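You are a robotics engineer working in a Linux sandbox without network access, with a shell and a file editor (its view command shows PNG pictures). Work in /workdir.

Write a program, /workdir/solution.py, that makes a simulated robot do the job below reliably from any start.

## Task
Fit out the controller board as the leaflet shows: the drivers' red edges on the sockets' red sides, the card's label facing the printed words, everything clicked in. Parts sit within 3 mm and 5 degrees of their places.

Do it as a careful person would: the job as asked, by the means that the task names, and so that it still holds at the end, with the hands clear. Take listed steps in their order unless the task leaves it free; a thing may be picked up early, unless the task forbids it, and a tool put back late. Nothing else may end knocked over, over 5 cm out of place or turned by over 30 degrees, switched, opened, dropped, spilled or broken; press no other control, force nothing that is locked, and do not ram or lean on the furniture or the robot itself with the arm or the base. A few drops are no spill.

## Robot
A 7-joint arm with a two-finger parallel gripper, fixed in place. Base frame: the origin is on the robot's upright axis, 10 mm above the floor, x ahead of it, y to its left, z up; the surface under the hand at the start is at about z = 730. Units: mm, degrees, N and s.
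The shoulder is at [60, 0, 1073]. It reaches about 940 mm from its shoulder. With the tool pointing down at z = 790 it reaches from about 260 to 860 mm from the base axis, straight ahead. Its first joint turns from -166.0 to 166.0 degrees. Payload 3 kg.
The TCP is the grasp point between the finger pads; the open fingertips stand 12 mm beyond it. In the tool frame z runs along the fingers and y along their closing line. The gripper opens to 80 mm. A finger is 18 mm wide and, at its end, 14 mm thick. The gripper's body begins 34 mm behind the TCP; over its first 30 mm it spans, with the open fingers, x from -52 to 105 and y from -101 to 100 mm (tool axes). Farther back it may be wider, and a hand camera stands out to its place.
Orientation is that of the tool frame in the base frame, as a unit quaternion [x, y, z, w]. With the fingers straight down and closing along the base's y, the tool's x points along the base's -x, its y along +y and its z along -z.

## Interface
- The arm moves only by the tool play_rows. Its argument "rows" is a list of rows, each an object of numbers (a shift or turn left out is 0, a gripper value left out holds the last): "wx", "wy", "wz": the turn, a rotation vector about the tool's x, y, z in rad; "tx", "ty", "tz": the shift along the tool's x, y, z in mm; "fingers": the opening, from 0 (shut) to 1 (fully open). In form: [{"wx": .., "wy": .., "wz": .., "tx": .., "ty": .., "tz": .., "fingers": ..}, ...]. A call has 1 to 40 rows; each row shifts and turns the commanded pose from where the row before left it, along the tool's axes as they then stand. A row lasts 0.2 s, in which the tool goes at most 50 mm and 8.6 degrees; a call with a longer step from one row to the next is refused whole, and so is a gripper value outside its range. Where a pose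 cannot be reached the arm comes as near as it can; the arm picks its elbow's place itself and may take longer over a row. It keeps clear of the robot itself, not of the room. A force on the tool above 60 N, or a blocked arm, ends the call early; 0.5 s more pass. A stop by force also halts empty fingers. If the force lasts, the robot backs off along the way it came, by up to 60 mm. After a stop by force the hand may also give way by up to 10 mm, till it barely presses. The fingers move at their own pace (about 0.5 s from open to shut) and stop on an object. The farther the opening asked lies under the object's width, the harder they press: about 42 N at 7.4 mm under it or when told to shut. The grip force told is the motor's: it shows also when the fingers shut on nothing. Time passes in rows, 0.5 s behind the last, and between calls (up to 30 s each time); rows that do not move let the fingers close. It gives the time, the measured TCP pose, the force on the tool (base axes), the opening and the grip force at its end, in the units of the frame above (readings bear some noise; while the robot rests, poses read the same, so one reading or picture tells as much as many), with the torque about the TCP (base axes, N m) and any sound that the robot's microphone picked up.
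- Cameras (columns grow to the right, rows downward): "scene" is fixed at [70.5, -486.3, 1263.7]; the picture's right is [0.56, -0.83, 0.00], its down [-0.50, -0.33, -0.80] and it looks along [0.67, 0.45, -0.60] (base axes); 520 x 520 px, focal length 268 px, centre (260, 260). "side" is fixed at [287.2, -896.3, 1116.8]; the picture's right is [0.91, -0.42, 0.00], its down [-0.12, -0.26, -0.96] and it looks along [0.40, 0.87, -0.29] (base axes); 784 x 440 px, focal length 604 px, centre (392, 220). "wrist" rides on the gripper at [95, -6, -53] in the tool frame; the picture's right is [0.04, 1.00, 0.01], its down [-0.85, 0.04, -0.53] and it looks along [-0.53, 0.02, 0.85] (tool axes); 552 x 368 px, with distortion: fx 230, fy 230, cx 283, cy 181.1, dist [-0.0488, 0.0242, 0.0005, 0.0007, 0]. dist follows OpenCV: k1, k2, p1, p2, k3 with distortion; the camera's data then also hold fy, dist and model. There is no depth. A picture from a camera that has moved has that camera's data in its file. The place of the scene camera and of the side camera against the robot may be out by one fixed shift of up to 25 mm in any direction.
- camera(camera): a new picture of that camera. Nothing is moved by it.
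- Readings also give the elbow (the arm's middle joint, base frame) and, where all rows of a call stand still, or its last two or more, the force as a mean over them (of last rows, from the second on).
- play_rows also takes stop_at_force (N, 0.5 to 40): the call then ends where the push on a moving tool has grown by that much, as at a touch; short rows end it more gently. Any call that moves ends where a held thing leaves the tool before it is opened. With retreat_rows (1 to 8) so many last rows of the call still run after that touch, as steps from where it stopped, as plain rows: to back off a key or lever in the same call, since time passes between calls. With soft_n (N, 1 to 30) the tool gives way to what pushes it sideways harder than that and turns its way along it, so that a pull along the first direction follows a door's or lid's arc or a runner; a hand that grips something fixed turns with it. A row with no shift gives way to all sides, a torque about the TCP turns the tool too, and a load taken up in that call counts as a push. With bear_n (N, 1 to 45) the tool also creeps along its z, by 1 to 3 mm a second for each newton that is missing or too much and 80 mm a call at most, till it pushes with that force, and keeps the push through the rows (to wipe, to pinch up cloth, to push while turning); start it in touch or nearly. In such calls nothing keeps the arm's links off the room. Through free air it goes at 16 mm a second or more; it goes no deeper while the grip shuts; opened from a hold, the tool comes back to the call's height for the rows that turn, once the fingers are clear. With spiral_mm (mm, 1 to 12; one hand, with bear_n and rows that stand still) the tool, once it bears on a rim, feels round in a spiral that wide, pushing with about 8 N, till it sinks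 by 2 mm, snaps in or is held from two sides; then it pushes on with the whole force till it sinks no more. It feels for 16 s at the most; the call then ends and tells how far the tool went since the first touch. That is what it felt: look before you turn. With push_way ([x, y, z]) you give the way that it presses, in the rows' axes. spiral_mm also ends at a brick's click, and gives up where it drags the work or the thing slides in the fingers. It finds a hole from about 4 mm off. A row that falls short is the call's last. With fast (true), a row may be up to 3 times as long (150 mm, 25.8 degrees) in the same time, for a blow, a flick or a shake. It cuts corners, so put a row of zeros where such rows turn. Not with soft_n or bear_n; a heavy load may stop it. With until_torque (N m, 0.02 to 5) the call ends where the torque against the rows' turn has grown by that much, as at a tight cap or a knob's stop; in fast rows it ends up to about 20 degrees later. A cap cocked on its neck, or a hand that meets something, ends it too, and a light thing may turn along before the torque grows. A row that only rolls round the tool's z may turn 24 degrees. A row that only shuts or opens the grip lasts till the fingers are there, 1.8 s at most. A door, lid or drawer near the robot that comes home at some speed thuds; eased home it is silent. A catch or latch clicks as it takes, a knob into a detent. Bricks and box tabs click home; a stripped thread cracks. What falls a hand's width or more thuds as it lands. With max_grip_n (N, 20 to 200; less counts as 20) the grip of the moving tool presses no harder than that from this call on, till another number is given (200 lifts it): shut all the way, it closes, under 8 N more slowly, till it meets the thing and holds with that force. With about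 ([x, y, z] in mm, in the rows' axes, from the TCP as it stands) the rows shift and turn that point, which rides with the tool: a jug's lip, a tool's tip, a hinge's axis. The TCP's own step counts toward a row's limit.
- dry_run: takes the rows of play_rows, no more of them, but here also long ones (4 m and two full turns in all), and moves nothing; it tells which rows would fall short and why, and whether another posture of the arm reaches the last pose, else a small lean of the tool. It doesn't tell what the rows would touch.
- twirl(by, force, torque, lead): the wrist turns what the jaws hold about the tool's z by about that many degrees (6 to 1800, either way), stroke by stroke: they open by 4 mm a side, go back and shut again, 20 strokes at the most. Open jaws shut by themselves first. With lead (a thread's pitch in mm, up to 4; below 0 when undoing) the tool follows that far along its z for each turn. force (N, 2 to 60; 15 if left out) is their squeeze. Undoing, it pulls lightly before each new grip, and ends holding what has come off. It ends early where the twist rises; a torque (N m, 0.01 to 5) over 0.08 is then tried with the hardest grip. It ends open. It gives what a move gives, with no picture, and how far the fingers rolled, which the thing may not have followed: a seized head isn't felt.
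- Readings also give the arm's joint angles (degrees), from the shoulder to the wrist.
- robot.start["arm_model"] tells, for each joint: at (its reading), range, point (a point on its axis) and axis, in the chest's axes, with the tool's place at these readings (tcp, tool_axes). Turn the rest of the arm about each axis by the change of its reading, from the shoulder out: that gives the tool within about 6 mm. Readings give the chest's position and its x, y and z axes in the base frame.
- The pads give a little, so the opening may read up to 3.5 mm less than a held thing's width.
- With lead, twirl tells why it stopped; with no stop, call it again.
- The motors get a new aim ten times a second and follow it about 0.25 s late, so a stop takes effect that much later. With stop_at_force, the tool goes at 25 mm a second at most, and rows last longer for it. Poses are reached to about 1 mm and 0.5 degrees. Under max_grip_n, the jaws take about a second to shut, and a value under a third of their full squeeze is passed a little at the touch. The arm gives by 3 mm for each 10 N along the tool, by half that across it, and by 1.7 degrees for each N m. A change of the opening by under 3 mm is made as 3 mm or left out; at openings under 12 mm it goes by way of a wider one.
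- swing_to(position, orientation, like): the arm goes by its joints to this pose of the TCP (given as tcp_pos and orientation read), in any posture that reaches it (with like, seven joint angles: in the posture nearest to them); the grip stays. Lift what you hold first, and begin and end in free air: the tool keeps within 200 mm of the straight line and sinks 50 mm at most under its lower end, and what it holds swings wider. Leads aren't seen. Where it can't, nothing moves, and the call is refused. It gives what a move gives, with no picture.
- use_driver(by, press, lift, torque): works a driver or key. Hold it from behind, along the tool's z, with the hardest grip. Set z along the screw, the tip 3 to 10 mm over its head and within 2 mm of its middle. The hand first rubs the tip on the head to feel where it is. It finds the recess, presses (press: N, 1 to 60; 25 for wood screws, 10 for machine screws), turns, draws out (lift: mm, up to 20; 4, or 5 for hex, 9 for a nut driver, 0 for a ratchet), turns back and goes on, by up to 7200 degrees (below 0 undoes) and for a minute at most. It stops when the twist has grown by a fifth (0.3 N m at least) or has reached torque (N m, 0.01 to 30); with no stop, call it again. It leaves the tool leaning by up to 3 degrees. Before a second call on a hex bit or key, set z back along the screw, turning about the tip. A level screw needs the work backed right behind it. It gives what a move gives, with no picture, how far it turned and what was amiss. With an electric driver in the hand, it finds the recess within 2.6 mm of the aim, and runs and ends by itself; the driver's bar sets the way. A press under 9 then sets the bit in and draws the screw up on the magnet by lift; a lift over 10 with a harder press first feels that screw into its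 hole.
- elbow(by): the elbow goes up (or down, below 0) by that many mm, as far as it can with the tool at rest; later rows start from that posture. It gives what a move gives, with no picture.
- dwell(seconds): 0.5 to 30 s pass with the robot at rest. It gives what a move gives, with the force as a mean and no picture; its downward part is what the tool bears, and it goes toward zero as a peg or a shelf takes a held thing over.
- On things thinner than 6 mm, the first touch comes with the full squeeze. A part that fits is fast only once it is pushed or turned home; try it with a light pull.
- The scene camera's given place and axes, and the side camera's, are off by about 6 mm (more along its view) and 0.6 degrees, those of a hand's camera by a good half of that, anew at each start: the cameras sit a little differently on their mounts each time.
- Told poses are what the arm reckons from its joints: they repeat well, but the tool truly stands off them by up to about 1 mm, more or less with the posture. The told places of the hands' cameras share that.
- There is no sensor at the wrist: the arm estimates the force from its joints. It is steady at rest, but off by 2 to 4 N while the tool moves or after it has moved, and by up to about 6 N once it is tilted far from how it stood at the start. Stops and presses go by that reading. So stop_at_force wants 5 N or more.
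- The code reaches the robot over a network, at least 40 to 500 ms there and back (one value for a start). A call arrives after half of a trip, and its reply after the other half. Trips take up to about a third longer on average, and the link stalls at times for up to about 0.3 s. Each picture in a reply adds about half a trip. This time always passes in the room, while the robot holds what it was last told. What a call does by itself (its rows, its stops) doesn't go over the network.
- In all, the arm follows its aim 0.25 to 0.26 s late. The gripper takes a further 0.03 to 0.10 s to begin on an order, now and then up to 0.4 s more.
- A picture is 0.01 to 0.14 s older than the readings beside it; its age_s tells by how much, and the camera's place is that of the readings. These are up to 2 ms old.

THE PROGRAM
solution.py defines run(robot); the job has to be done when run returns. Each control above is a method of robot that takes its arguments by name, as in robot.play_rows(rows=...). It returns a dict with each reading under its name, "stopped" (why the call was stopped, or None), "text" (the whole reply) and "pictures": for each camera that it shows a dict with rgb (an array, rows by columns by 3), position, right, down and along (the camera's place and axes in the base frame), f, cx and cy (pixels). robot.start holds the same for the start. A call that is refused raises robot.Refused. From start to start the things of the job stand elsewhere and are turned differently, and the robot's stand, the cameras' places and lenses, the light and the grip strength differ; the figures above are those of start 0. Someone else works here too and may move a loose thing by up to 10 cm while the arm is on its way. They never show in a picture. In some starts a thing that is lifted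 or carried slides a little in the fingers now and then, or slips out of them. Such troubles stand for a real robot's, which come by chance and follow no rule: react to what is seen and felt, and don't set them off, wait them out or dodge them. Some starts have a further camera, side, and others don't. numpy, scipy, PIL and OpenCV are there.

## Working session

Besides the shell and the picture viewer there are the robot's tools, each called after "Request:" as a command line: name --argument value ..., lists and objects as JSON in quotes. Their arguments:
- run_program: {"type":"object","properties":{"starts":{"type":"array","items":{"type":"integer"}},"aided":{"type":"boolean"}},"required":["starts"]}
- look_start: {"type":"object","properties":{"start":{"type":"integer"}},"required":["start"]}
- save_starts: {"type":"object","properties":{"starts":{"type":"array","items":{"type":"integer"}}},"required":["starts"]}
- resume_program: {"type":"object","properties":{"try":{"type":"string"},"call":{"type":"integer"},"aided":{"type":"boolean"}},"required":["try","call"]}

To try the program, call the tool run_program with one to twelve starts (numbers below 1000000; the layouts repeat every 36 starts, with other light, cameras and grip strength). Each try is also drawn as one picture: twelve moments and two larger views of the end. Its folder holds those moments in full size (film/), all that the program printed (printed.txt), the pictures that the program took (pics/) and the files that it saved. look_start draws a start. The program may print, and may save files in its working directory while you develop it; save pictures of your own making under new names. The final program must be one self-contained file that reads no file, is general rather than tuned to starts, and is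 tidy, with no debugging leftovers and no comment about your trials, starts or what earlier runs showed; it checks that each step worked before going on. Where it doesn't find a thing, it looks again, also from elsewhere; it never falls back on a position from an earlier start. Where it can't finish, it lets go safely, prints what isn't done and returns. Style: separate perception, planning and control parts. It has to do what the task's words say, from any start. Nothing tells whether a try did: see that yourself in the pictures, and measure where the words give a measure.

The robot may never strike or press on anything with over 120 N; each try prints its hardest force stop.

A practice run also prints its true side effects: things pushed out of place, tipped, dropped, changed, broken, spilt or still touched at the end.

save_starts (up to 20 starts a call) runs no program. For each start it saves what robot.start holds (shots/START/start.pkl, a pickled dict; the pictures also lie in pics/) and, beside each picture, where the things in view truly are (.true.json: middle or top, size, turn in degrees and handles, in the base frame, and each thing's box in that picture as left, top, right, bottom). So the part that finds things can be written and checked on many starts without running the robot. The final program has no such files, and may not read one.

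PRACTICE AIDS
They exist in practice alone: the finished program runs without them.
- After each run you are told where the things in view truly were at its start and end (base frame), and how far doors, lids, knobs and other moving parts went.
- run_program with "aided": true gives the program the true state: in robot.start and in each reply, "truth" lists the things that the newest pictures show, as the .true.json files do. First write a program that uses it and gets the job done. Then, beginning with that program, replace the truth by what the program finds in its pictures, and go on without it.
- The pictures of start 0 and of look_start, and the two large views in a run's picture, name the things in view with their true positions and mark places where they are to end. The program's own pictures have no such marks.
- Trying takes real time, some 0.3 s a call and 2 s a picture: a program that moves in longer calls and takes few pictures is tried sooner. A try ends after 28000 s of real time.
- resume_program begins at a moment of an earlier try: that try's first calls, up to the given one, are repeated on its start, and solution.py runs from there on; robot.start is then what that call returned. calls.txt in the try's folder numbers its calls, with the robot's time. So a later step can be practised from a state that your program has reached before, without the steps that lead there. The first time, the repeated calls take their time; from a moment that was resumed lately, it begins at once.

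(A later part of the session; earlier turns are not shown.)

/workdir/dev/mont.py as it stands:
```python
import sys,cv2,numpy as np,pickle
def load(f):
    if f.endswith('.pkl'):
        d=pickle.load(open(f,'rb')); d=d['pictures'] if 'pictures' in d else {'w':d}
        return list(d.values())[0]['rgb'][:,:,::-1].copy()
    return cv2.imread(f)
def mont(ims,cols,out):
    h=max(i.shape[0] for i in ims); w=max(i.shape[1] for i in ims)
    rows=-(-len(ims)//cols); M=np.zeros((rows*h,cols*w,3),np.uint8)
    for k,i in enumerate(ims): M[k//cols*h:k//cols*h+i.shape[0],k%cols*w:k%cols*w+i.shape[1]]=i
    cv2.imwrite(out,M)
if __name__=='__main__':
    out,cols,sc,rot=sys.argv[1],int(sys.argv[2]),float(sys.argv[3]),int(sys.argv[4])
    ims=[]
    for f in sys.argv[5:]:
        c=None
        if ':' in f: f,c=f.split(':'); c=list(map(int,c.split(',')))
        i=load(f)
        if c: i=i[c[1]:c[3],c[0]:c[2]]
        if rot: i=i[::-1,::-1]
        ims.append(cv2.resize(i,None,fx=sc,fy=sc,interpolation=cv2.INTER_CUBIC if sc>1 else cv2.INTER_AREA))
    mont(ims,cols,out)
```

```bash
cd /workdir && cat src/20_views.py src/40_arm_model.py dev/hooks.py dev/lib.py
```

```text
# ======================================================================================
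# Perception: pictures, edge fits and the kit
# ======================================================================================

def finger_boxes(opening):
    """The two fingers in the tool frame."""
    steps = (((-4, 12), 0, 14.5), ((-10, -4), 6, 20), ((-16, -10), 9, 24), ((-34, -16), 10, 27))
    return np.array([box((18, far - near), z, 0, side * (opening + near + far) / 2)
                     for side in (-1, 1) for z, near, far in steps])


@functools.lru_cache(maxsize=8)
def pixel_rays(columns, rows, fx, fy, cx, cy, *dist):
    """Each pixel's line of sight in the camera's frame."""
    flat = np.float32(np.stack(np.meshgrid((np.arange(columns) - cx) / fx, (np.arange(rows) - cy) / fy), -1))
    if any(dist):
        flat = cv2.undistortPoints(flat.reshape(-1, 1, 2), np.eye(3), np.array(dist)).reshape(flat.shape)
    return np.dstack([flat, np.ones_like(flat[..., 0])])


class View:
    """One picture with its camera; tool and opening are given for the wrist camera."""

    def __init__(self, picture, tool=None, opening=0.0, mount=np.eye(4)):
        self.rgb = cv2.GaussianBlur(np.asarray(picture["rgb"], np.float32), (0, 0), 0.6)
        self.size = np.array(self.rgb.shape[1::-1])
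        axes = np.transpose([picture[name] for name in ("right", "down", "along")])
        self.told = pose(Rotation.from_matrix(axes).as_matrix(), picture["position"])
        self.focal = np.array([picture["f"], picture.get("fy", picture["f"])])
        self.centre = np.array([picture["cx"], picture["cy"]])
        self.dist = [float(k) for k in picture.get("dist", np.zeros(5))]
        self.rays = pixel_rays(*self.size, *self.focal, *self.centre, *self.dist)
        self.tool, self.opening = tool, opening
        self.set_mount(mount)

    def set_mount(self, mount):
        self.pose = self.told @ mount
        self.eye = self.pose[:3, 3]
        self.clear = np.ones(self.rgb.shape[:2], bool)
        if self.tool is not None:
            self.clear = ~self.cover(self.tool, finger_boxes(self.opening), 0.8)
        self.clear[[0, 1, -2, -1]] = self.clear[:, [0, 1, -2, -1]] = False

    def in_tool_frame(self):
        view = copy.copy(self)
        view.pose = inverse(self.tool) @ self.pose
        view.eye = view.pose[:3, 3]
        return view

    def lens(self, q):
        """Pixels of points given in the camera's frame."""
        k1, k2, p1, p2, k3 = self.dist
        depth = np.maximum(q[..., 2], 1.0)
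        x, y = q[..., 0] / depth, q[..., 1] / depth
        x, y = np.clip(x, -8, 8), np.clip(y, -8, 8)
        r = np.minimum(x * x + y * y, 3.5)
        bulge = 1 + r * (k1 + r * (k2 + r * k3))
        return np.stack([x * bulge + 2 * p1 * x * y + p2 * (r + 2 * x * x),
                         y * bulge + 2 * p2 * x * y + p1 * (r + 2 * y * y)], -1) * self.focal + self.centre

    def project(self, points):
        return self.lens(apply(inverse(self.pose), points))

    def pixel(self, uv):
        """Index (rows, columns) of the nearest pixels; points outside land on the picture's border."""
        uv = np.clip(np.rint(uv), 0, self.size - 1).astype(int)
        return uv[..., 1], uv[..., 0]

    def sees(self, points):
        return self.clear[self.pixel(self.project(points))]

    def cover(self, T, boxes, grow=0.0):
        """Mask of the pixels that the boxes cover."""
        mask = np.zeros(self.rgb.shape[:2], bool)
        camera = inverse(T) @ self.pose
        q = apply(inverse(camera), corners(boxes + [[-grow], [grow]]))
        uv, ahead = self.lens(q), q[..., 2:] > 5
        spare = 1 + 0.04 * np.ptp(uv, axis=1).max(1, keepdims=True) + 1e5 * ~ahead.all(1)
        low, high = np.clip([uv.min(1) - spare, uv.max(1) + spare + 1], 0, self.size).astype(int)
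        for i in np.flatnonzero((high > low).all(1) & ahead.any((1, 2))):
            window = np.s_[low[i, 1]:high[i, 1], low[i, 0]:high[i, 0]]
            mask[window] |= blocked(camera[:3, 3], cv2.transform(self.rays[window], camera[:3, :3]), boxes[[i]], -grow)
        return mask

    def cut_out(self, point, radius, cell):
        """The picture round a point, as a plain camera aimed at it would show it with cell mm to a pixel."""
        half, along = int(radius / cell), unit(point - self.eye)
        right = unit(np.cross(self.pose[:3, 1], along))
        down, focal = np.cross(along, right), round(np.linalg.norm(point - self.eye) / cell)
        u = np.arange(-half, half + 1)[:, None] / focal
        uv = self.project(self.eye + 100 * (along + u * right + u[:, None] * down))
        cut = View(dict(rgb=self.sample(uv), position=self.eye, right=right, down=down, along=along,
                        f=focal, cx=half, cy=half))
        cut.clear &= self.clear[self.pixel(uv)]
        return cut

    def sample(self, uv, image=None, smooth=cv2.INTER_LINEAR):
        uv = uv.astype(np.float32)
        return cv2.remap(self.rgb if image is None else image, uv[..., 0], uv[..., 1], smooth,
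                         borderMode=cv2.BORDER_REPLICATE)


class EdgeMatch:
    """Where the picture has an edge beside each visible edge point of a shape posed at T."""

    def __init__(self, view, shape, T, reach, others=(), masked=True):
        self.view = view
        world = apply(T, shape.edge_points)
        uv = view.project(world)
        keep = np.flatnonzero(view.clear[view.pixel(uv)] | (not masked))
        for place, boxes in ((T, shape.boxes), *others):
            local, eye = (apply(np.linalg.inv(place), p) for p in (world[keep], view.eye))
            keep = keep[~blocked(local, eye - local, boxes)]
        self.points, uv = shape.edge_points[keep], uv[keep]
        along = unit(view.project(apply(T, self.points + 0.1 * shape.edge_ways[keep])) - uv)
        self.across = along[:, ::-1] * [1, -1]
        self.found, self.weight = uv, np.zeros(len(uv))
        if len(uv) > 2:
            offset, strength = self.search(uv, along, reach)
            self.found = uv + offset[:, None] * self.across
            self.weight = np.clip((strength - 1.5) / 8, 0, 1) * np.where(self.crowded(uv, along), 0.15, 1)

    def search(self, uv, along, reach):
        steps = np.arange(-reach - 1, reach + 1.01, 0.5)
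        line = uv[:, None] + steps[:, None] * self.across[:, None]
        profile = np.mean([self.view.sample(line + side * along[:, None], smooth=cv2.INTER_CUBIC)
                           for side in (-1, 0, 1)], 0)
        slope = np.linalg.norm(profile[:, 2:] - profile[:, :-2], axis=-1)
        a, b, c, steps = slope[:, :-2], slope[:, 1:-1], slope[:, 2:], steps[2:-2]
        peaks = np.where((b >= a) & (b > c), b * np.exp(-1.5 * (steps / reach) ** 2), 0)
        best = np.arange(len(uv)), peaks.argmax(1)
        a, b, c = a[best], b[best], c[best]
        fine = np.clip(0.25 * (a - c) / np.minimum(a - 2 * b + c, -1e-6), -0.5, 0.5)
        return steps[best[1]] + fine, np.where(peaks[best] > 0, b, 0)

    def crowded(self, uv, along):
        """Points with another, parallel edge too near to tell the two apart."""
        i, j = cKDTree(uv).query_pairs(3.2, output_type="ndarray").T
        apart = np.abs(((uv[i] - uv[j]) * self.across[i]).sum(1))
        near = (apart > 0.5) & (apart < 2.6) & (np.abs((along[i] * along[j]).sum(1)) > 0.95)
        return np.isin(np.arange(len(uv)), np.r_[i[near], j[near]])

    def error(self, in_camera):
        return ((self.view.lens(apply(in_camera, self.points)) - self.found) * self.across).sum(1)

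    def share(self, T, within=0.8):
        """The share of the edge points that have an edge right at them."""
        on_edge = (np.abs(self.error(inverse(self.view.pose) @ T)) < within) & (self.weight > 0.02)
        return on_edge.sum() / max(len(on_edge), 20)


def adjust(matches, placing, x, sigma, softness, rounds=1):
    """Robust least squares on edge matches. placing(x) gives each match's pose in its camera; x ~ 0 +- sigma."""
    def errors(values):
        return np.concatenate([match.error(T) for match, T in zip(matches, placing(values))])

    weight, prior = np.concatenate([match.weight for match in matches]), np.asarray(sigma, float) ** -2
    for _ in range(rounds):
        error, step = errors(x), np.zeros(len(x))
        slopes = np.transpose([(errors(x + 1e-5 * d) - error) / 1e-5 for d in np.eye(len(x))])
        for _ in range(6):
            w = weight / (1 + ((error + slopes @ step) / softness) ** 2)
            step = -np.linalg.solve(slopes.T @ (slopes * w[:, None]) + np.diag(prior), slopes.T @ (w * error) + prior * x)
        x = x + step
    return x


def fit_edges(views, shape, T, reaches, sigma, axes=np.eye(3), others=()):
    """Refine a pose on the pictures' edges; sigma is the doubt in mm and degrees along and about the given axes."""
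    pivot = pose(axes, apply(T, shape.middle))
    sigma = np.maximum(np.r_[sigma[:3], np.radians(sigma[3:])], 1e-5)
    x = np.zeros(6)

    def moved(values):
        return pivot @ twist(values) @ inverse(pivot) @ T

    for reach in reaches:
        matches = [EdgeMatch(view, shape, moved(x), reach, others) for view in views]
        x = adjust(matches, lambda values: [inverse(view.pose) @ moved(values) for view in views], x, sigma, 0.25 * reach)
    return moved(x), np.mean([match.share(moved(x)) for match in matches])


def hues(rgb):
    """Two hue channels and a weak brightness channel; a colour cast only adds a constant to them."""
    level = np.log(np.asarray(rgb, np.float32) + 8)
    return np.stack([level[..., 0] - level[..., 1], level[..., 1] - level[..., 2], 0.3 * level.mean(-1)], -1)


def floor_grid(half, cell):
    xs, ys = (cell * np.arange(-int(h / cell), int(h / cell) + 1) for h in half)
    return np.stack(np.broadcast_arrays(xs, ys[:, None], 0.0), -1)


def kit_from_above(half, cell):
    grid = floor_grid(half, cell)[..., :2]
    image = np.full(grid.shape[:2] + (3,), COLOURS["table"], np.float32)
    for material, b in [("mat", box((440, 200), (0, 0), -70, -180))] + draw_kit()[0] + draw_controller()[0]:
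        if material:
            image[((grid >= b[0, :2]) & (grid <= b[1, :2])).all(-1)] = COLOURS[material]
    return cv2.GaussianBlur(hues(image), (0, 0), 0.8)


def match_kit(view, guess, half, leeway, cell, yaws, scales):
    """Slide a drawing of the kit over the picture as seen from above. Gives likeness, pose and scale."""
    templates = [kit_from_above(half, cell / scale) for scale in scales]
    grid = floor_grid(np.add(half, leeway), cell)
    best = (-1.0, guess, 1.0)
    for yaw in yaws:
        frame = guess @ turn(EZ, yaw)
        uv = view.project(apply(frame, grid))
        image, seen = hues(view.sample(uv)), view.clear[view.pixel(uv)]
        if seen.sum() < 100:
            continue
        image[~seen] = np.median(image[seen], axis=0)
        image[::2, ::2] += 0.05
        for scale, template in zip(scales, templates):
            _, likeness, _, (u, v) = cv2.minMaxLoc(cv2.matchTemplate(image, template, cv2.TM_CCOEFF_NORMED))
            if likeness > best[0]:
                best = (likeness, frame @ shift(grid[v + template.shape[0] // 2, u + template.shape[1] // 2]), scale)
    return best


def spot_kit(view, around):
    """The kit's rough pose from one far picture, with its likeness."""
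    return match_kit(view, shift(around), (340, 160), 650, 6, np.arange(0, 360, 6), [0.97])[:2]


def spot_controller(view, guess, scale, leeway):
    """The controller's pose and apparent scale in one near picture, with the share of its edges found."""
    lift = shift(0, 0, 13)
    _, T, scale = match_kit(view, guess @ lift, (125, 78), leeway, 1.5, np.arange(-8, 9, 2) * leeway / 60,
                            scale * (1 + np.arange(-5, 6) * leeway / 2400))
    shape = Shape(draw_controller(), scale, 2.5)
    T, share = fit_edges([view], shape, T @ inverse(lift), (6, 4, 3, 2, 1.5), (8, 8, 15, 0.3, 0.3, 3))
    return share, T, scale


def meeting_point(origins, ways):
    flat = np.eye(3) - unit(ways)[:, :, None] * unit(ways)[:, None]
    return np.linalg.solve(flat.sum(0), np.einsum("nij,nj->i", flat, origins))


def calibrate(views, spots):
    """The controller's pose, the kit's scale and the wrist camera's true seat, from views all round."""
    nominal = Shape(draw_controller(), 1.0, 2.5)
    eyes = np.array([view.eye for view in views])
    start = pose(turn(EZ, heading(spots[0][1][:3, 0]))[:3, :3],
                 meeting_point(eyes, [T[:3, 3] for _, T, _ in spots] - eyes))

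    def scaled(T, scale):
        return T @ np.diag([scale, scale, scale, 1])

    def unpack(x):
        return start @ twist([*x[:3], 0, 0, x[3]]), 1 + x[4], twist(x[5:11])

    def placing(x):
        T, scale, mount = unpack(x)
        return [inverse(view.told @ mount @ twist(wobble)) @ scaled(T, scale)
                for view, wobble in zip(views, x[11:].reshape(-1, 6))]

    sigma = [30, 30, 30, 0.1, 0.2] + [3] * 3 + [0.007] * 3 + ([0.1] * 3 + [0.0004] * 3) * len(views)
    matches = [EdgeMatch(view, nominal, scaled(T, scale), 1.5) for view, (_, T, scale) in zip(views, spots)]
    x = adjust(matches, placing, np.zeros(len(sigma)), sigma, 30, rounds=2)
    for reach in (2, 1.5):
        matches = [EdgeMatch(view, nominal, view.pose @ T, reach) for view, T in zip(views, placing(x))]
        x = adjust(matches, placing, x, sigma, 0.25 * reach)
    return unpack(x)


# ======================================================================================
# Planning: the arm's reach and the hand's ways
# ======================================================================================

DOWN = pose(np.diag([-1.0, 1.0, -1.0]))


def hand(at, yaw, tilt=0.0):
    """The tool pointing down, turned by yaw; a tilt above 0 lowers its camera side."""
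    return shift(at) @ turn(EZ, yaw) @ DOWN @ turn(EY, -tilt)


def eye_at(eye, yaw, tilt, bracket):
    """The tool pose that has the camera, which sits at bracket in the tool frame, at a point."""
    return hand(eye, yaw, tilt) @ shift(-bracket)


def raised(T, by):
    return shift(0, 0, by) @ T


def hand_yaw(T):
    """The tool's yaw, counted the way round that the last joint allows."""
    middle = heading(T[:3, 3]) + 45
    return middle + wrap(heading(T[:3, 1]) - 90 - middle)


def between(A, B, step=40.0, degrees=8.0):
    """Poses on the straight way from A to B, without A."""
    yaw_a, yaw_b = hand_yaw(A), hand_yaw(B)
    lean_a, lean_b = (turn(EZ, -yaw_a) @ A)[:3, :3], (turn(EZ, -yaw_b) @ B)[:3, :3]
    lean, way = rotvec(lean_a.T @ lean_b), B[:3, 3] - A[:3, 3]
    swing = np.linalg.norm(np.degrees(lean_a @ lean) + EZ * (yaw_b - yaw_a))
    count = max(1, int(np.ceil(max(np.linalg.norm(way) / step, swing / degrees))))
    return [pose(turn(EZ, yaw_a + f * (yaw_b - yaw_a))[:3, :3] @ lean_a @ cv2.Rodrigues(f * lean)[0], A[:3, 3] + f * way)
            for f in np.arange(1, count + 1) / count]


class Kinematics:
    def __init__(self, start):
        model = start["arm_model"]
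        chest = pose(np.transpose(start["chest axes"]), start["chest position"])
        self.rest, self.limits = np.array(model["at"], float), np.array(model["range"], float)
        self.points, self.axes = apply(chest, model["point"]), unit(model["axis"]) @ chest[:3, :3].T
        self.tool = chest @ pose(Rotation.from_matrix(np.transpose(model["tool_axes"])).as_matrix(), model["tcp"])

    def forward(self, joints):
        """The tool's pose, and a point on each joint's axis with that axis."""
        rot, at = np.eye(3), np.zeros(3)
        points, axes = [], []
        for point, axis, change in zip(self.points, self.axes, np.radians(joints - self.rest)):
            points.append(rot @ point + at)
            axes.append(rot @ axis)
            rot = rot @ cv2.Rodrigues(axis * change)[0]
            at = points[-1] - rot @ point
        return pose(rot, at) @ self.tool, np.array(points), np.array(axes)

    def stretch(self, T):
        """The least distance of the wrist from the shoulder for a tool pose, as a share of the arm's length."""
        way = T[..., :3, 3] - 207 * T[..., :3, 2] - self.points[1]
        along = (way * T[..., :3, 2]).sum(-1)
        return np.hypot(along, np.sqrt(np.maximum((way ** 2).sum(-1) - along ** 2, 0)) - 88) / 719

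    def posture(self, T):
        """Joint angles for a tool pose with the elbow up and room to the joints' limits, or None."""
        if self.stretch(T) > 0.985:
            return None
        way = heading(T[:3, 3] - 207 * T[:3, 2] - self.points[0])
        joints = np.array([way, 25, 0, 105, 0, 50, way - hand_yaw(T)])
        pull = np.array([0, 0, 3e-3, 0, 2e-4, 0, 0])
        for ease in (1,) * 9 + (0.1, 0.01, 0.0, 0.0):
            now, points, axes = self.forward(joints)
            error = np.r_[(T[:3, 3] - now[:3, 3]) / 300, cv2.Rodrigues(T[:3, :3] @ now[:3, :3].T)[0][:, 0]]
            slopes = np.c_[np.cross(axes, now[:3, 3] - points) / 300, axes].T
            step = np.linalg.solve(slopes.T @ slopes + np.diag(ease * (pull + 0.005) + 1e-5),
                                   slopes.T @ error - ease * pull * np.radians(joints))
            joints = joints + np.degrees(step) * min(1, 0.6 / (np.abs(step).max() + 1e-9))
        off = gap(self.forward(joints)[0], T)
        inside = (joints > self.limits[:, 0] + 8).all() and (joints < self.limits[:, 1] - 8).all()
        return joints if inside and off[0] < 1 and off[1] < 0.5 else None


# ---------------- development hooks
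import pickle,time,traceback
np.set_printoptions(precision=1,suppress=True,linewidth=200)
_LOG=open('log.txt','w'); _D=dict(views=[],events=[]); _J=[None]; _T=[0.0]; _TRUTH={}; _N=[0]; _print=print; _SHORT=[]
def log(*a): _print(f'[{_N[0]} {_T[0]:.0f}s]',*a,file=_LOG,flush=True)
def print(*a): log('PRINT',*a); _SHORT.append(' '.join(map(str,a))[:110])
def _tilt(T): return np.degrees(np.arctan2(-T[2,0],-T[2,2]))
def _loc(p): return apply(inverse(_J[0].world.kit.pose),p)
def _name(p): return p.kind+('' if p.kind in('driver','card','fan') else p.colour[0] if p.kind=='fuse' else '4' if p.shape.radius>17 else '2')
def _true(part,T):
    m=apply(T,part.shape.middle); L=[t for t in _TRUTH.get('now',[]) if {'fan':'bracket'}.get(part.kind,part.kind) in t['name']]
    if not L: return ''
    t=min(L,key=lambda t:np.linalg.norm(m-t['centre'])); return f"TRUE off {m-t['centre']} tilt {t.get('tilt')}"
def _state():
    w=_J[0].world
    return dict(kit=w.kit.pose,board=w.board.pose,leaflet=w.leaflet.pose,heaps=w.heaps and w.heaps.shape and (w.heaps.shape.boxes,w.heaps.pose),parts=[(p.pose,p.resting,p.seated) for p in w.parts])
def _wrap(cls,name):
    old=getattr(cls,name) if cls else globals()[name]
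    def deco(f):
        new=lambda *a,**k:f(old,*a,**k)
        setattr(cls,name,new) if cls else globals().__setitem__(name,new)
    return deco
class _R:
    def __init__(s,r): s.r=r; s.start=r.start; s.Refused=r.Refused
    def __getattr__(s,n):
        def call(**k):
            o=getattr(s.r,n)(**k); _N[0]+=1
            if n=='camera':
                if o.get('truth') is not None: _TRUTH['now']=o['truth']
                _TRUTH['pic']=o['pictures']['wrist']
            else:
                _T[0]=o['t']; ex=[l[:120] for l in o['text'].split('\n') if l.startswith(('heard','stopped')) or 'reach' in l or 'leant' in l or 'slid' in l or 'left' in l]
                if ex or n!='play_rows': log('   ',n,ex,'F',o['wrist_force'],'w',o['width'],'q3',o['joint angles'][2])
            return o
        return call
@_wrap(Arm,'look')
def _(old,s):
    v=old(s); v.i=len(_D['views']); p=dict(_TRUTH['pic']); p['rgb']=cv2.imencode('.png',p['rgb'])[1]
    _D['views'].append(dict(picture=p,tool=s.tool,width=s.width,truth=_TRUTH.get('now'),call=_N[0])); return v
def _sig(f,S,what):
    log(' ',what,_name(f.part),'ev',len(_D['events']),'v',[v.i for v in f.views],'at',_loc(apply(S.pose,f.shape.middle)),'tilt %.0f m %.2f c %.2f p %.2f e %.2f'%(angle(S.pose[:3,2],EZ),S.merit,S.colour,S.pattern,S.edges),'rest' if S.resting else 'free',_true(f.part,S.pose))
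    _D['events'].append(dict(what=what,part=f.world.parts.index(f.part),views=[v.i for v in f.views],point=f.point,pose=S.pose,merit=S.merit,state=_state()))
@_wrap(Finder,'search')
def _(old,f): S=old(f); _sig(f,S,'search'); return S
@_wrap(Finder,'refine')
def _(old,f,T,r,area=None):
    S=old(f,T,r,area)
    if area is None: _sig(f,S,'refine'); log('     off',(inverse(T)@S.pose)[:3,3],'%.1f'%gap(T,S.pose)[1])
    return S
@_wrap(None,'find_hold')
def _(old,views,world,part,hold):
    S=old(views,world,part,hold); m=part.shape.middle
    log('  hold',_name(part),'ev',len(_D['events']),'v',[v.i for v in views],'d',apply(S.pose,m)-apply(hold,m),'rot %.1f'%np.degrees(rotvec(S.pose@inverse(hold)))[1],'c %.2f e %.2f'%(S.colour,S.edges),S.pattern,_true(part,views[-1].tool@hold))
    _D['events'].append(dict(what='hold',part=world.parts.index(part),views=[v.i for v in views],hold=hold,pose=S.pose,state=_state())); return S
@_wrap(World,'refit')
def _(old,w,thing,views):
    T=thing.pose; r=old(w,thing,views); D=inverse(T)@thing.pose; log('  refit','kit' if thing is w.kit else 'board',[v.i for v in views],r,D[:2,3],'%.2f'%heading(D[:3,0])); return r
@_wrap(Planner,'plan')
def _(old,p,part,seat,*a,**k):
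    t=time.time(); g,why=old(p,part,seat,*a,**k)
    log('  plan',_name(part),'ev',len(_D['events']),why,g and 'tilt %.0f yaw %.0f m %.2f bite %.2f w %.1f open %.1f'%(_tilt(g.tool),hand_yaw(g.tool),g.merit,g.bite,g.width,g.opening),'%.1fs'%(time.time()-t))
    _D['events'].append(dict(what='plan',part=p.world.parts.index(part),seat=seat and p.world.seats.index(seat),state=_state())); return g,why
@_wrap(Arm,'lower')
def _(old,a,goal,step,force):
    r=old(a,goal,step,force)
    if step<2 or a.stopped: log('    lower %.1f'%r,'xy',(a.tool-goal)[:2,3],'tilt %.0f'%_tilt(goal),'F',a.force)
    return r
@_wrap(Arm,'press')
def _(old,a,rest,force,lowest):
    r=old(a,rest,force,lowest); log('    press',force,r,'h %.1f'%(a.tool[2,3]-lowest-2),'F',a.force-rest); return r
@_wrap(Arm,'grip')
def _(old,a,w,**k): old(a,w,**k); w or log('    grip',a.width)
@_wrap(Job,'fit')
def _(old,j,seat): log('FIT',seat.name); return old(j,seat)
@_wrap(Job,'search')
def _(old,j,*a): log('SEARCH',[_name(p) for p in j.world.parts if p.pose is None]); a or _SHORT.append('search'); return old(j,*a)
@_wrap(Job,'__init__')
def _(old,j,r): _J[0]=j; old(j,r)
@_wrap(None,'run')
def _(old,robot):
    t=time.time(); c=time.process_time()
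    try: old(_R(robot))
    except Exception: log(traceback.format_exc()); _SHORT.append(traceback.format_exc()[-400:])
    j=_J[0]; w=j.world
    _D.update(mount=j.arm.mount,start={k:v for k,v in robot.start.items() if k!='pictures'},scale=w and w.scale,table=w and w.table,palette=w and vars(w.palette))
    pickle.dump(_D,open('data.pkl','wb'))
    _print(' | '.join(_SHORT)[-700:],f'[sim {_T[0]:.0f}s real {time.time()-t:.0f}s cpu {time.process_time()-c:.0f}s calls {_N[0]} pics {len(_D["views"])}]')
import glob,sys,pickle,time,json
sys.path.insert(0,'/workdir/dev')
_src=''.join(open(f).read() for f in sorted(glob.glob('/workdir/src/*.py')))
open('/tmp/all.py','w').write(_src)
exec(compile(_src,'/tmp/all.py','exec'))
np.set_printoptions(precision=2,suppress=True,linewidth=200)
from mont import mont
from truths import things
RUNS=sorted(glob.glob('/workdir/runs/02[01]_start*/data.pkl'),key=lambda f:int(f.split('start')[1].split('/')[0]))
def load(f):
    d=pickle.load(open(f,'rb')); d['n']=int(f.split('start')[1].split('/')[0])
    for e in d['data']:
        e['view']=View(e['picture'],e['tool'],e['width'],d['mount']); e['view'].raw=e['picture']['rgb']
    return d
def crop(v,c,mm=22,size=120):
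    uv=v.project(np.array(c,float)); r=v.focal[0]*mm/apply(inverse(v.pose),c)[2]; k=size/2/r
    A=np.array([[k,0,size/2-k*uv[0]],[0,k,size/2-k*uv[1]]])
    return cv2.warpAffine(np.ascontiguousarray(v.raw[:,:,::-1]),A,(size,size),flags=cv2.INTER_CUBIC),A
```

```bash
cd /workdir && ls runs/022_start0 | head; wc runs/022_start0/log.txt; cut -c1-190 runs/022_start0/log.txt | head -150
```

```text
calls.txt
data.pkl
film
film.png
log.txt
pics
printed.txt
solution.py
  395  8806 41034 runs/022_start0/log.txt
[14 25s] SEARCH ['driver', 'driver', 'driver', 'driver', 'driver', 'fuser', 'fusey', 'card', 'plug2', 'plug4', 'fan']
[25 54s]     elbow ['out of reach, approached as far as the arm can: row 1'] F [-0.3, 0.3, -0.3] w 80.0 q3 -6.2
[29 65s]   refit board [6, 2] True [ 0. -0.] 0.02
[29 65s]   search fan ev 0 v [7, 8, 12, 1] at [-214.3   90.3   14.7] tilt 6 m 1.88 c 0.73 p 0.70 e 0.80 free TRUE off [-0.3 -0.5  1.4] tilt 6
[29 65s]   search driver ev 1 v [3, 12, 7, 11] at [-145.2  -73.7    7.3] tilt 104 m 1.53 c 0.40 p 0.62 e 0.71 rest TRUE off [-0.4  0.1 -0. ] tilt 104
[29 65s]   search driver ev 2 v [12, 7, 3, 6] at [-191.   -12.2    7.1] tilt 104 m 1.43 c 0.36 p 0.58 e 0.69 rest TRUE off [-0.9  0.9 -0.3] tilt 104
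[29 65s]   search driver ev 3 v [2, 8, 5, 7] at [-41.   97.6   7.3] tilt 104 m 1.50 c 0.37 p 0.65 e 0.70 rest TRUE off [ 0.5  0.8 -0.1] tilt 104
[29 65s]   search driver ev 4 v [12, 7, 5, 0] at [-287.8  -50.8    7. ] tilt 104 m 1.38 c 0.32 p 0.56 e 0.68 rest TRUE off [-0.  -0.7 -0.3] tilt 104
[29 65s]   search driver ev 5 v [2, 5, 8, 4] at [16.8 94.1  7.1] tilt 104 m 1.52 c 0.38 p 0.63 e 0.73 rest TRUE off [ 0.9 -0.1 -0.3] tilt 104
[29 65s]   search plug4 ev 6 v [6, 1, 10, 9] at [144.9 -82.7   7. ] tilt 90 m 1.73 c 0.94 p 0.00 e 0.69 rest TRUE off [ 0.9 -0.3  0.6] tilt 90
[29 65s]   search plug2 ev 7 v [4, 9, 8, 2] at [135.6  83.4   6.2] tilt 90 m 1.49 c 0.76 p -0.03 e 0.65 rest TRUE off [ 1.3 -0.3 -0.1] tilt 90
[29 65s]   search card ev 8 v [10, 9, 11, 0] at [246.3 -26.6  16.2] tilt 0 m 1.18 c 0.31 p 0.20 e 0.67 rest TRUE off [1.  0.4 0.9] tilt 0
[29 65s]   search fuser ev 9 v [9, 1, 2, 0] at [273.2  50.    3.6] tilt 88 m 1.86 c 0.79 p 0.48 e 0.78 rest TRUE off [1.  0.5 1.3] tilt 88
[29 65s]   search fusey ev 10 v [10, 9, 1, 0] at [243.5 -69.    3.5] tilt 88 m 1.50 c 0.44 p 0.44 e 0.77 rest TRUE off [0.6 0.9 1.2] tilt 88
[29 65s] FIT driver 1
[33 78s]   search driver ev 11 v [13, 14] at [-144.8  -73.5    8.4] tilt 105 m 1.72 c 0.55 p 0.69 e 0.85 free TRUE off [-0.2 -0.2  1.1] tilt 104
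[37 86s]   search driver ev 12 v [13, 14, 15, 16] at [-144.9  -73.4    8.1] tilt 104 m 1.63 c 0.55 p 0.71 e 0.64 rest TRUE off [-0.1 -0.1  0.7] tilt 104
[37 86s]   plan driver ev 13 lay tilt -0 yaw -43 m 0.92 bite 1.20 w 20.3 open 33.4 0.2s
[43 99s]     lower -0.1 xy [ 0.2 -0.2] tilt -0 F [-1.4 -0.4  2.4]
[44 100s]     grip 19.4
[47 104s]   hold driver ev 14 v [17] d [ 0.1 -0.1  0.4] rot 0.5 c 0.05 e 0.39 [0. 0. 0.] TRUE off [0.3 0.1 0.9] tilt 104
[53 115s]     lower 0.9 xy [0. 0.] tilt 1 F [-0.2  1.   1.2]
[59 123s]   search driver ev 15 v [18, 19] at [  -4.  -159.6   -1.6] tilt 104 m 1.71 c 0.47 p 0.70 e 0.80 rest TRUE off [ 0.4 -1.   0. ] tilt 104
[59 123s]   plan driver ev 16 stand tilt -56 yaw 94 m 0.57 bite 0.69 w 20.3 open 33.4 0.2s
[63 132s]     play_rows ["stopped in row 2: the force on the tool changed by as much as was asked; the commanded pose now lies on the row's line, "] F [-1.5, -1.4, 1.9] w 34.5 q3 13.3
[63 132s]     lower -0.2 xy [0.1 0.5] tilt -56 F [-1.5 -1.4  1.9]
[65 134s]     grip 19.1
[68 137s]   hold driver ev 17 v [20] d [ 2.8  0.1 -2.1] rot 2.2 c 0.54 e 0.84 [ 3. -3.  0.] TRUE off [ 0.1 -0.2  0.4] tilt 104
[73 147s]     lower -0.1 xy [ 0.3 -0.4] tilt 33 F [-0.6  1.9  2.9]
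[77 152s]     elbow ['out of reach, approached as far as the arm can: row 1'] F [0.1, 1.2, 0.9] w 34.2 q3 32.8
[81 158s]   search driver ev 18 v [21, 22] at [   2.4 -159.4    2.9] tilt 0 m 1.57 c 0.54 p 0.71 e 0.56 rest TRUE off [ 0.3 -0.3  0.6] tilt 0
[81 158s]   plan driver ev 19 seat tilt -0 yaw 93 m 1.00 bite 1.00 w 14.0 open 25.0 0.0s
[87 168s]     lower 0.1 xy [ 0.1 -0.4] tilt -0 F [-1.8 -1.3  2. ]
[88 169s]     grip 13.0
[93 176s]   refit board [23, 24] True [0.7 0.5] 0.11
[93 176s]   hold driver ev 20 v [23, 24] d [-0.5 -0.   0.2] rot -0.5 c 0.38 e 0.89 [0. 0. 0.] TRUE off [-0.  -0.6  0.4] tilt 0
[99 186s]     play_rows ["stopped in row 8: the force on the tool changed by as much as was asked; the commanded pose now lies on the row's line, "] F [-1.4, 0.6, -0.4] w 13.0 q3 12.0
[99 186s]     lower 6.8 xy [ 0.3 -0.2] tilt 0 F [-1.4  0.6 -0.4]
[102 191s]     play_rows ['heard: snap'] F [-3.2, 1.0, 3.9] w 13.0 q3 11.8
[102 191s]     press 21 True h 0.6 F [-2.   0.8  4.1]
[109 200s]   refit board [25, 26] True [ 0.1 -0.8] 0.10
[109 200s]   refine driver ev 21 v [25, 26] at [-47.1  23.6  24.8] tilt 2 m 1.55 c 0.46 p 0.77 e 0.70 free TRUE off [ 0.3 -0.6  1.4] tilt 0
[109 200s]      off [0.2 0.1 1.3] 2.0
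[109 200s] FIT driver 2
[113 206s]   search driver ev 22 v [27, 28] at [-189.5  -11.5    7.4] tilt 104 m 1.87 c 0.53 p 0.74 e 0.87 rest TRUE off [ 0.  -0.5  0.1] tilt 104
[113 206s]   plan driver ev 23 lay tilt -30 yaw 114 m 0.86 bite 1.01 w 20.3 open 33.4 0.2s
[119 218s]     lower 0.1 xy [0.1 0.3] tilt -30 F [-1.9  0.5  2.5]
[120 219s]     grip 19.4
[123 222s]   hold driver ev 24 v [29] d [-0.9 -0.1 -0. ] rot -0.8 c 0.58 e 0.86 [ 0. -1.  0.] TRUE off [-0.  -0.3  0.8] tilt 104
[129 236s]     lower 0.2 xy [ 0.2 -0.3] tilt -29 F [1.  0.4 2.5]
[135 244s]   search driver ev 25 v [30, 31] at [  -3.5 -159.8   -1.5] tilt 104 m 1.93 c 0.59 p 0.75 e 0.87 rest TRUE off [0.3 0.4 0.2] tilt 104
[135 244s]   plan driver ev 26 stand tilt -56 yaw 95 m 0.58 bite 0.70 w 20.3 open 33.4 0.3s
[139 256s]     lower 0.3 xy [-0.2 -0.2] tilt -56 F [-1.4 -1.5  1.3]
[140 257s]     grip 19.1
[143 260s]   hold driver ev 27 v [32] d [-0.9 -0.   0.4] rot -1.6 c 0.56 e 0.93 [ 0. -1. -5.] TRUE off [0.  0.4 0.8] tilt 104
[149 271s]     lower 0.7 xy [0.3 0.1] tilt 33 F [ 0.3 -0.6  2.7]
[155 279s]   search driver ev 28 v [33, 34] at [   3.2 -160.     2.9] tilt 0 m 1.55 c 0.54 p 0.71 e 0.55 rest TRUE off [ 0.8 -1.2  0.6] tilt 0
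[155 279s]   plan driver ev 29 seat tilt 0 yaw 96 m 1.00 bite 1.00 w 14.0 open 25.0 0.0s
[161 289s]     lower 0.1 xy [ 0.6 -0.5] tilt 0 F [-2.2  0.2  1.1]
[162 290s]     grip 13.0
[167 297s]   refit board [35, 36] True [-0.3  0.3] 0.00
[167 297s]   hold driver ev 30 v [35, 36] d [-0.6  0.   0.2] rot 0.2 c 0.33 e 0.67 [0. 0. 0.] TRUE off [ 0.3 -0.9  1.2] tilt 1
[173 308s]     lower 2.8 xy [ 0.  -0.4] tilt 0 F [-2.2  1.2  5.9]
[174 309s]     play_rows ['heard: snap'] F [-2.8, 1.3, 8.5] w 12.8 q3 9.3
[174 309s]     press 21 True h 0.7 F [-2.5  0.1  6.9]
[181 319s]   refit board [37, 38] True [ 0.  -0.1] -0.03
[181 319s]   refine driver ev 31 v [37, 38] at [-23.5  23.8  24.6] tilt 1 m 1.62 c 0.54 p 0.78 e 0.69 free TRUE off [-0.1 -0.   1.3] tilt 0
[181 319s]      off [ 0.1 -0.   1.1] 1.7
[181 319s] FIT driver 3
[185 325s]   search driver ev 32 v [39, 40] at [17.4 92.7  7.1] tilt 104 m 1.66 c 0.50 p 0.74 e 0.69 rest TRUE off [-0.4 -0.7 -0.3] tilt 104
[185 325s]   plan driver ev 33 lay tilt -0 yaw -1 m 1.00 bite 1.22 w 20.3 open 33.4 0.2s
[191 334s]     lower -0.4 xy [0.3 0.1] tilt -0 F [-0.9 -0.1  1.1]
[192 336s]     grip 19.4
[195 339s]   hold driver ev 34 v [41] d [-0.2 -0.2 -0.9] rot 0.3 c 0.05 e 0.53 [ 0. -1.  0.] TRUE off [-0.8 -0.6  0.5] tilt 104
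[199 348s]     lower 0.2 xy [-0.2  0.1] tilt 0 F [-1.9  0.9  2. ]
[205 356s]   search driver ev 35 v [42, 43] at [  -4.1 -159.3   -1.5] tilt 104 m 1.63 c 0.45 p 0.69 e 0.74 rest TRUE off [ 0.7 -0.9  0.2] tilt 104
[205 356s]   plan driver ev 36 stand tilt -56 yaw 96 m 0.58 bite 0.70 w 20.3 open 33.4 0.3s
[211 366s]     lower 0.6 xy [0.2 0.3] tilt -56 F [-2.5  0.8  0.3]
[212 368s]     grip 19.1
[215 371s]   hold driver ev 37 v [44] d [-2.6 -0.2  0.1] rot -1.4 c 0.56 e 0.86 [-2. -1. -5.] TRUE off [-0.  -1.2  0.8] tilt 104
[221 382s]     lower 0.7 xy [0.3 0.2] tilt 33 F [1.  0.6 2.1]
[227 390s]   search driver ev 38 v [45, 46] at [   1.2 -157.5    2.9] tilt 0 m 1.72 c 0.57 p 0.73 e 0.68 rest TRUE off [-0.  -1.   0.6] tilt 0
[227 390s]   plan driver ev 39 seat tilt -0 yaw 85 m 1.00 bite 1.00 w 14.0 open 25.0 0.0s
[233 400s]     lower -0.8 xy [-0.3  0.5] tilt -0 F [-1.   1.1  1.5]
[234 401s]     grip 12.8
[239 408s]   refit board [47, 48] True [-0.2  0.2] 0.13
[239 408s]   hold driver ev 40 v [47, 48] d [-1.3  0.1  0.3] rot -1.0 c 0.34 e 0.81 [-1.  0. -5.] TRUE off [-0.  -1.1  1.1] tilt 0
[245 419s]     play_rows ["stopped in row 11: the force on the tool changed by as much as was asked; the commanded pose now lies on the row's line,"] F [-1.7, 1.1, 2.2] w 12.8 q3 6.6
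[245 419s]     lower 2.8 xy [ 0.2 -0.5] tilt 0 F [-1.7  1.1  2.2]
[248 424s]     play_rows ['heard: snap'] F [-5.2, 2.7, 12.4] w 12.8 q3 7.0
[248 424s]     press 21 True h 0.8 F [-2.8  2.  11.3]
[255 434s]   refit board [49, 50] True [0.5 0.1] -0.27
[255 434s]   refine driver ev 41 v [49, 50] at [ 1.  23.9 24.7] tilt 2 m 1.57 c 0.53 p 0.77 e 0.65 free TRUE off [ 0.5 -0.4  1.3] tilt 0
[255 434s]      off [ 0.2 -0.4  1.2] 1.5
[255 434s] FIT driver 4
[259 440s]   search driver ev 42 v [51, 52] at [-40.2  96.8   7.5] tilt 104 m 1.65 c 0.52 p 0.72 e 0.67 rest TRUE off [-0.2 -0.   0.2] tilt 104
[259 440s]   plan driver ev 43 lay tilt -0 yaw -7 m 1.00 bite 1.21 w 20.3 open 33.4 0.3s
[265 450s]     lower 0.1 xy [0.  0.4] tilt -0 F [-0.4  0.8  1.3]
[266 452s]     grip 19.4
[269 455s]   hold driver ev 44 v [53] d [-1.6 -0.3 -0.2] rot 0.9 c 0.02 e 0.62 [-1.  0.  0.] TRUE off [-0.8  0.5  0.2] tilt 104
[275 466s]     lower -0.0 xy [-0.6 -0. ] tilt -0 F [-0.6 -0.7  0.6]
[281 474s]   search driver ev 45 v [54, 55] at [  -4.  -160.    -1.5] tilt 104 m 1.77 c 0.47 p 0.70 e 0.85 rest TRUE off [ 0.  -1.1  0.2] tilt 104
[281 474s]   plan driver ev 46 stand tilt -56 yaw 96 m 0.58 bite 0.70 w 20.3 open 33.4 0.3s
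[287 485s]     lower -0.4 xy [0.3 0.3] tilt -56 F [-1.9 -0.3  1.8]
[288 486s]     grip 19.4
[291 489s]   hold driver ev 47 v [56] d [-1.8  0.5 -0.2] rot -1.5 c 0.56 e 0.84 [-2. -1. -5.] TRUE off [ 0.6 -0.9 -0.4] tilt 104
[297 500s]     lower 0.1 xy [0.2 0.3] tilt 33 F [0.8 0.7 1.4]
[303 508s]   search driver ev 48 v [57, 58] at [   4.4 -159.4    2.6] tilt 0 m 1.64 c 0.55 p 0.73 e 0.63 rest TRUE off [ 0.4 -0.4  0.3] tilt 0
[303 508s]   plan driver ev 49 seat tilt -0 yaw 95 m 1.00 bite 1.00 w 14.0 open 25.0 0.0s
[309 518s]     lower -0.1 xy [-0.2  0.1] tilt -0 F [-1.4  0.9  1.6]
[310 519s]     grip 12.8
[315 526s]   refit board [59, 60] True [-0.2  0.1] 0.04
[315 526s]   hold driver ev 50 v [59, 60] d [-1.6  0.1  0.4] rot 1.5 c 0.29 e 0.96 [0. 0. 5.] TRUE off [ 0.4 -1.1  0.5] tilt 0
[321 537s]     play_rows ['heard: snap', "stopped in row 11: the force on the tool changed by as much as was asked; the commanded pose now lies on the row's line,"] F [-2.4, 0.6, -0.5] w 12.
[321 537s]     lower 1.3 xy [ 0.  -0.2] tilt 0 F [-2.4  0.6 -0.5]
[321 537s]     press 21 True h 0.3 F [-0.8  0.  -0.6]
[328 546s]   refit board [61, 62] True [-0.2  0.3] -0.01
[328 546s]   refine driver ev 51 v [61, 62] at [24.6 24.  24.9] tilt 2 m 1.53 c 0.51 p 0.77 e 0.63 free TRUE off [-0.  -0.9  1.5] tilt 0
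[328 546s]      off [ 0.3 -0.7  1.4] 1.8
[328 546s] FIT driver 5
[332 553s]   search driver ev 52 v [63, 64] at [-287.5  -50.6    7.6] tilt 104 m 1.65 c 0.49 p 0.68 e 0.72 rest TRUE off [ 0.1 -0.9  0.2] tilt 104
[332 553s]   plan driver ev 53 lay tilt -0 yaw 198 m 0.90 bite 1.22 w 20.3 open 29.4 0.3s
[338 567s]     lower -0.0 xy [-0.  -0.2] tilt -0 F [0.  0.8 1.2]
[339 568s]     grip 19.4
[342 572s]   hold driver ev 54 v [65] d [ 1.  -0.3  0.3] rot 0.9 c 0.19 e 0.53 [1. 0. 0.] TRUE off [ 0.2 -0.2  1.2] tilt 104
[348 583s]     lower 0.4 xy [-0.3  0.6] tilt -0 F [-1.6  0.1  1.4]
[354 590s]   search driver ev 55 v [66, 67] at [  -3.3 -159.9   -1.7] tilt 104 m 1.65 c 0.46 p 0.70 e 0.74 rest TRUE off [ 0.2 -0.8 -0. ] tilt 104
[354 590s]   plan driver ev 56 stand tilt -56 yaw 95 m 0.57 bite 0.69 w 20.3 open 33.4 0.3s
[360 601s]     lower 0.1 xy [-0.1  0.4] tilt -56 F [-1.6 -0.4  1.6]
[361 602s]     grip 19.1
[364 606s]   hold driver ev 57 v [68] d [ 2.7  0.5 -2. ] rot 2.5 c 0.54 e 0.84 [ 3. -3.  0.] TRUE off [ 0.6 -0.8  0.7] tilt 104
[370 616s]     lower -0.5 xy [-0.   0.1] tilt 33 F [0.3 0.7 1.9]
[376 624s]   search driver ev 58 v [69, 70] at [   2.3 -158.9    2.9] tilt 0 m 1.56 c 0.55 p 0.71 e 0.55 rest TRUE off [ 0.8 -1.2  0.5] tilt 0
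[376 624s]   plan driver ev 59 seat tilt 0 yaw 97 m 1.00 bite 1.00 w 14.0 open 25.0 0.0s
[382 634s]     lower -0.6 xy [-0.6 -0.1] tilt 0 F [-0.1  1.8  0.7]
[383 635s]     grip 12.8
[388 642s]   refit board [71, 72] True [-0.  -0.2] -0.03
[388 642s]   hold driver ev 60 v [71, 72] d [-1.4 -0.   0.6] rot 1.6 c 0.26 e 0.92 [0. 0. 5.] TRUE off [ 0.3 -0.9  0.8] tilt 0
[394 653s]     play_rows ['heard: snap', "stopped in row 11: the force on the tool changed by as much as was asked; the commanded pose now lies on the row's line,"] F [-0.7, 0.3, 2.0] w 12.8
[394 653s]     lower 1.6 xy [-0.4 -0.1] tilt -0 F [-0.7  0.3  2. ]
[394 653s]     press 21 True h 0.6 F [0.1 0.7 0.7]
[401 662s]   refit board [73, 74] True [-0.2 -0.3] 0.05
[401 662s]   refine driver ev 61 v [73, 74] at [48.3 23.9 25.1] tilt 2 m 1.52 c 0.44 p 0.78 e 0.70 free TRUE off [ 0.3 -0.4  1.7] tilt 0
[401 662s]      off [ 0.3 -0.3  1.6] 1.7
[401 662s] FIT the red fuse
[405 669s]   search fuser ev 62 v [75, 76] at [274.2  49.2   3.5] tilt 88 m 2.27 c 0.90 p 0.79 e 0.90 rest TRUE off [ 0.3 -0.6  1.1] tilt 88
[405 669s]   plan fuser ev 63 lay tilt -0 yaw 125 m 0.85 bite 0.87 w 19.0 open 32.0 0.3s
[411 680s]     lower -0.0 xy [ 0.  -0.5] tilt -0 F [-2.   0.6  1.2]
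[412 681s]     grip 17.7
[415 684s]   hold fuser ev 64 v [77] d [0.4 0.1 0.1] rot 0.7 c 0.61 e 0.71 [ 1.  0. -5.] TRUE off [ 0.3 -0.5  1.7] tilt 88
```

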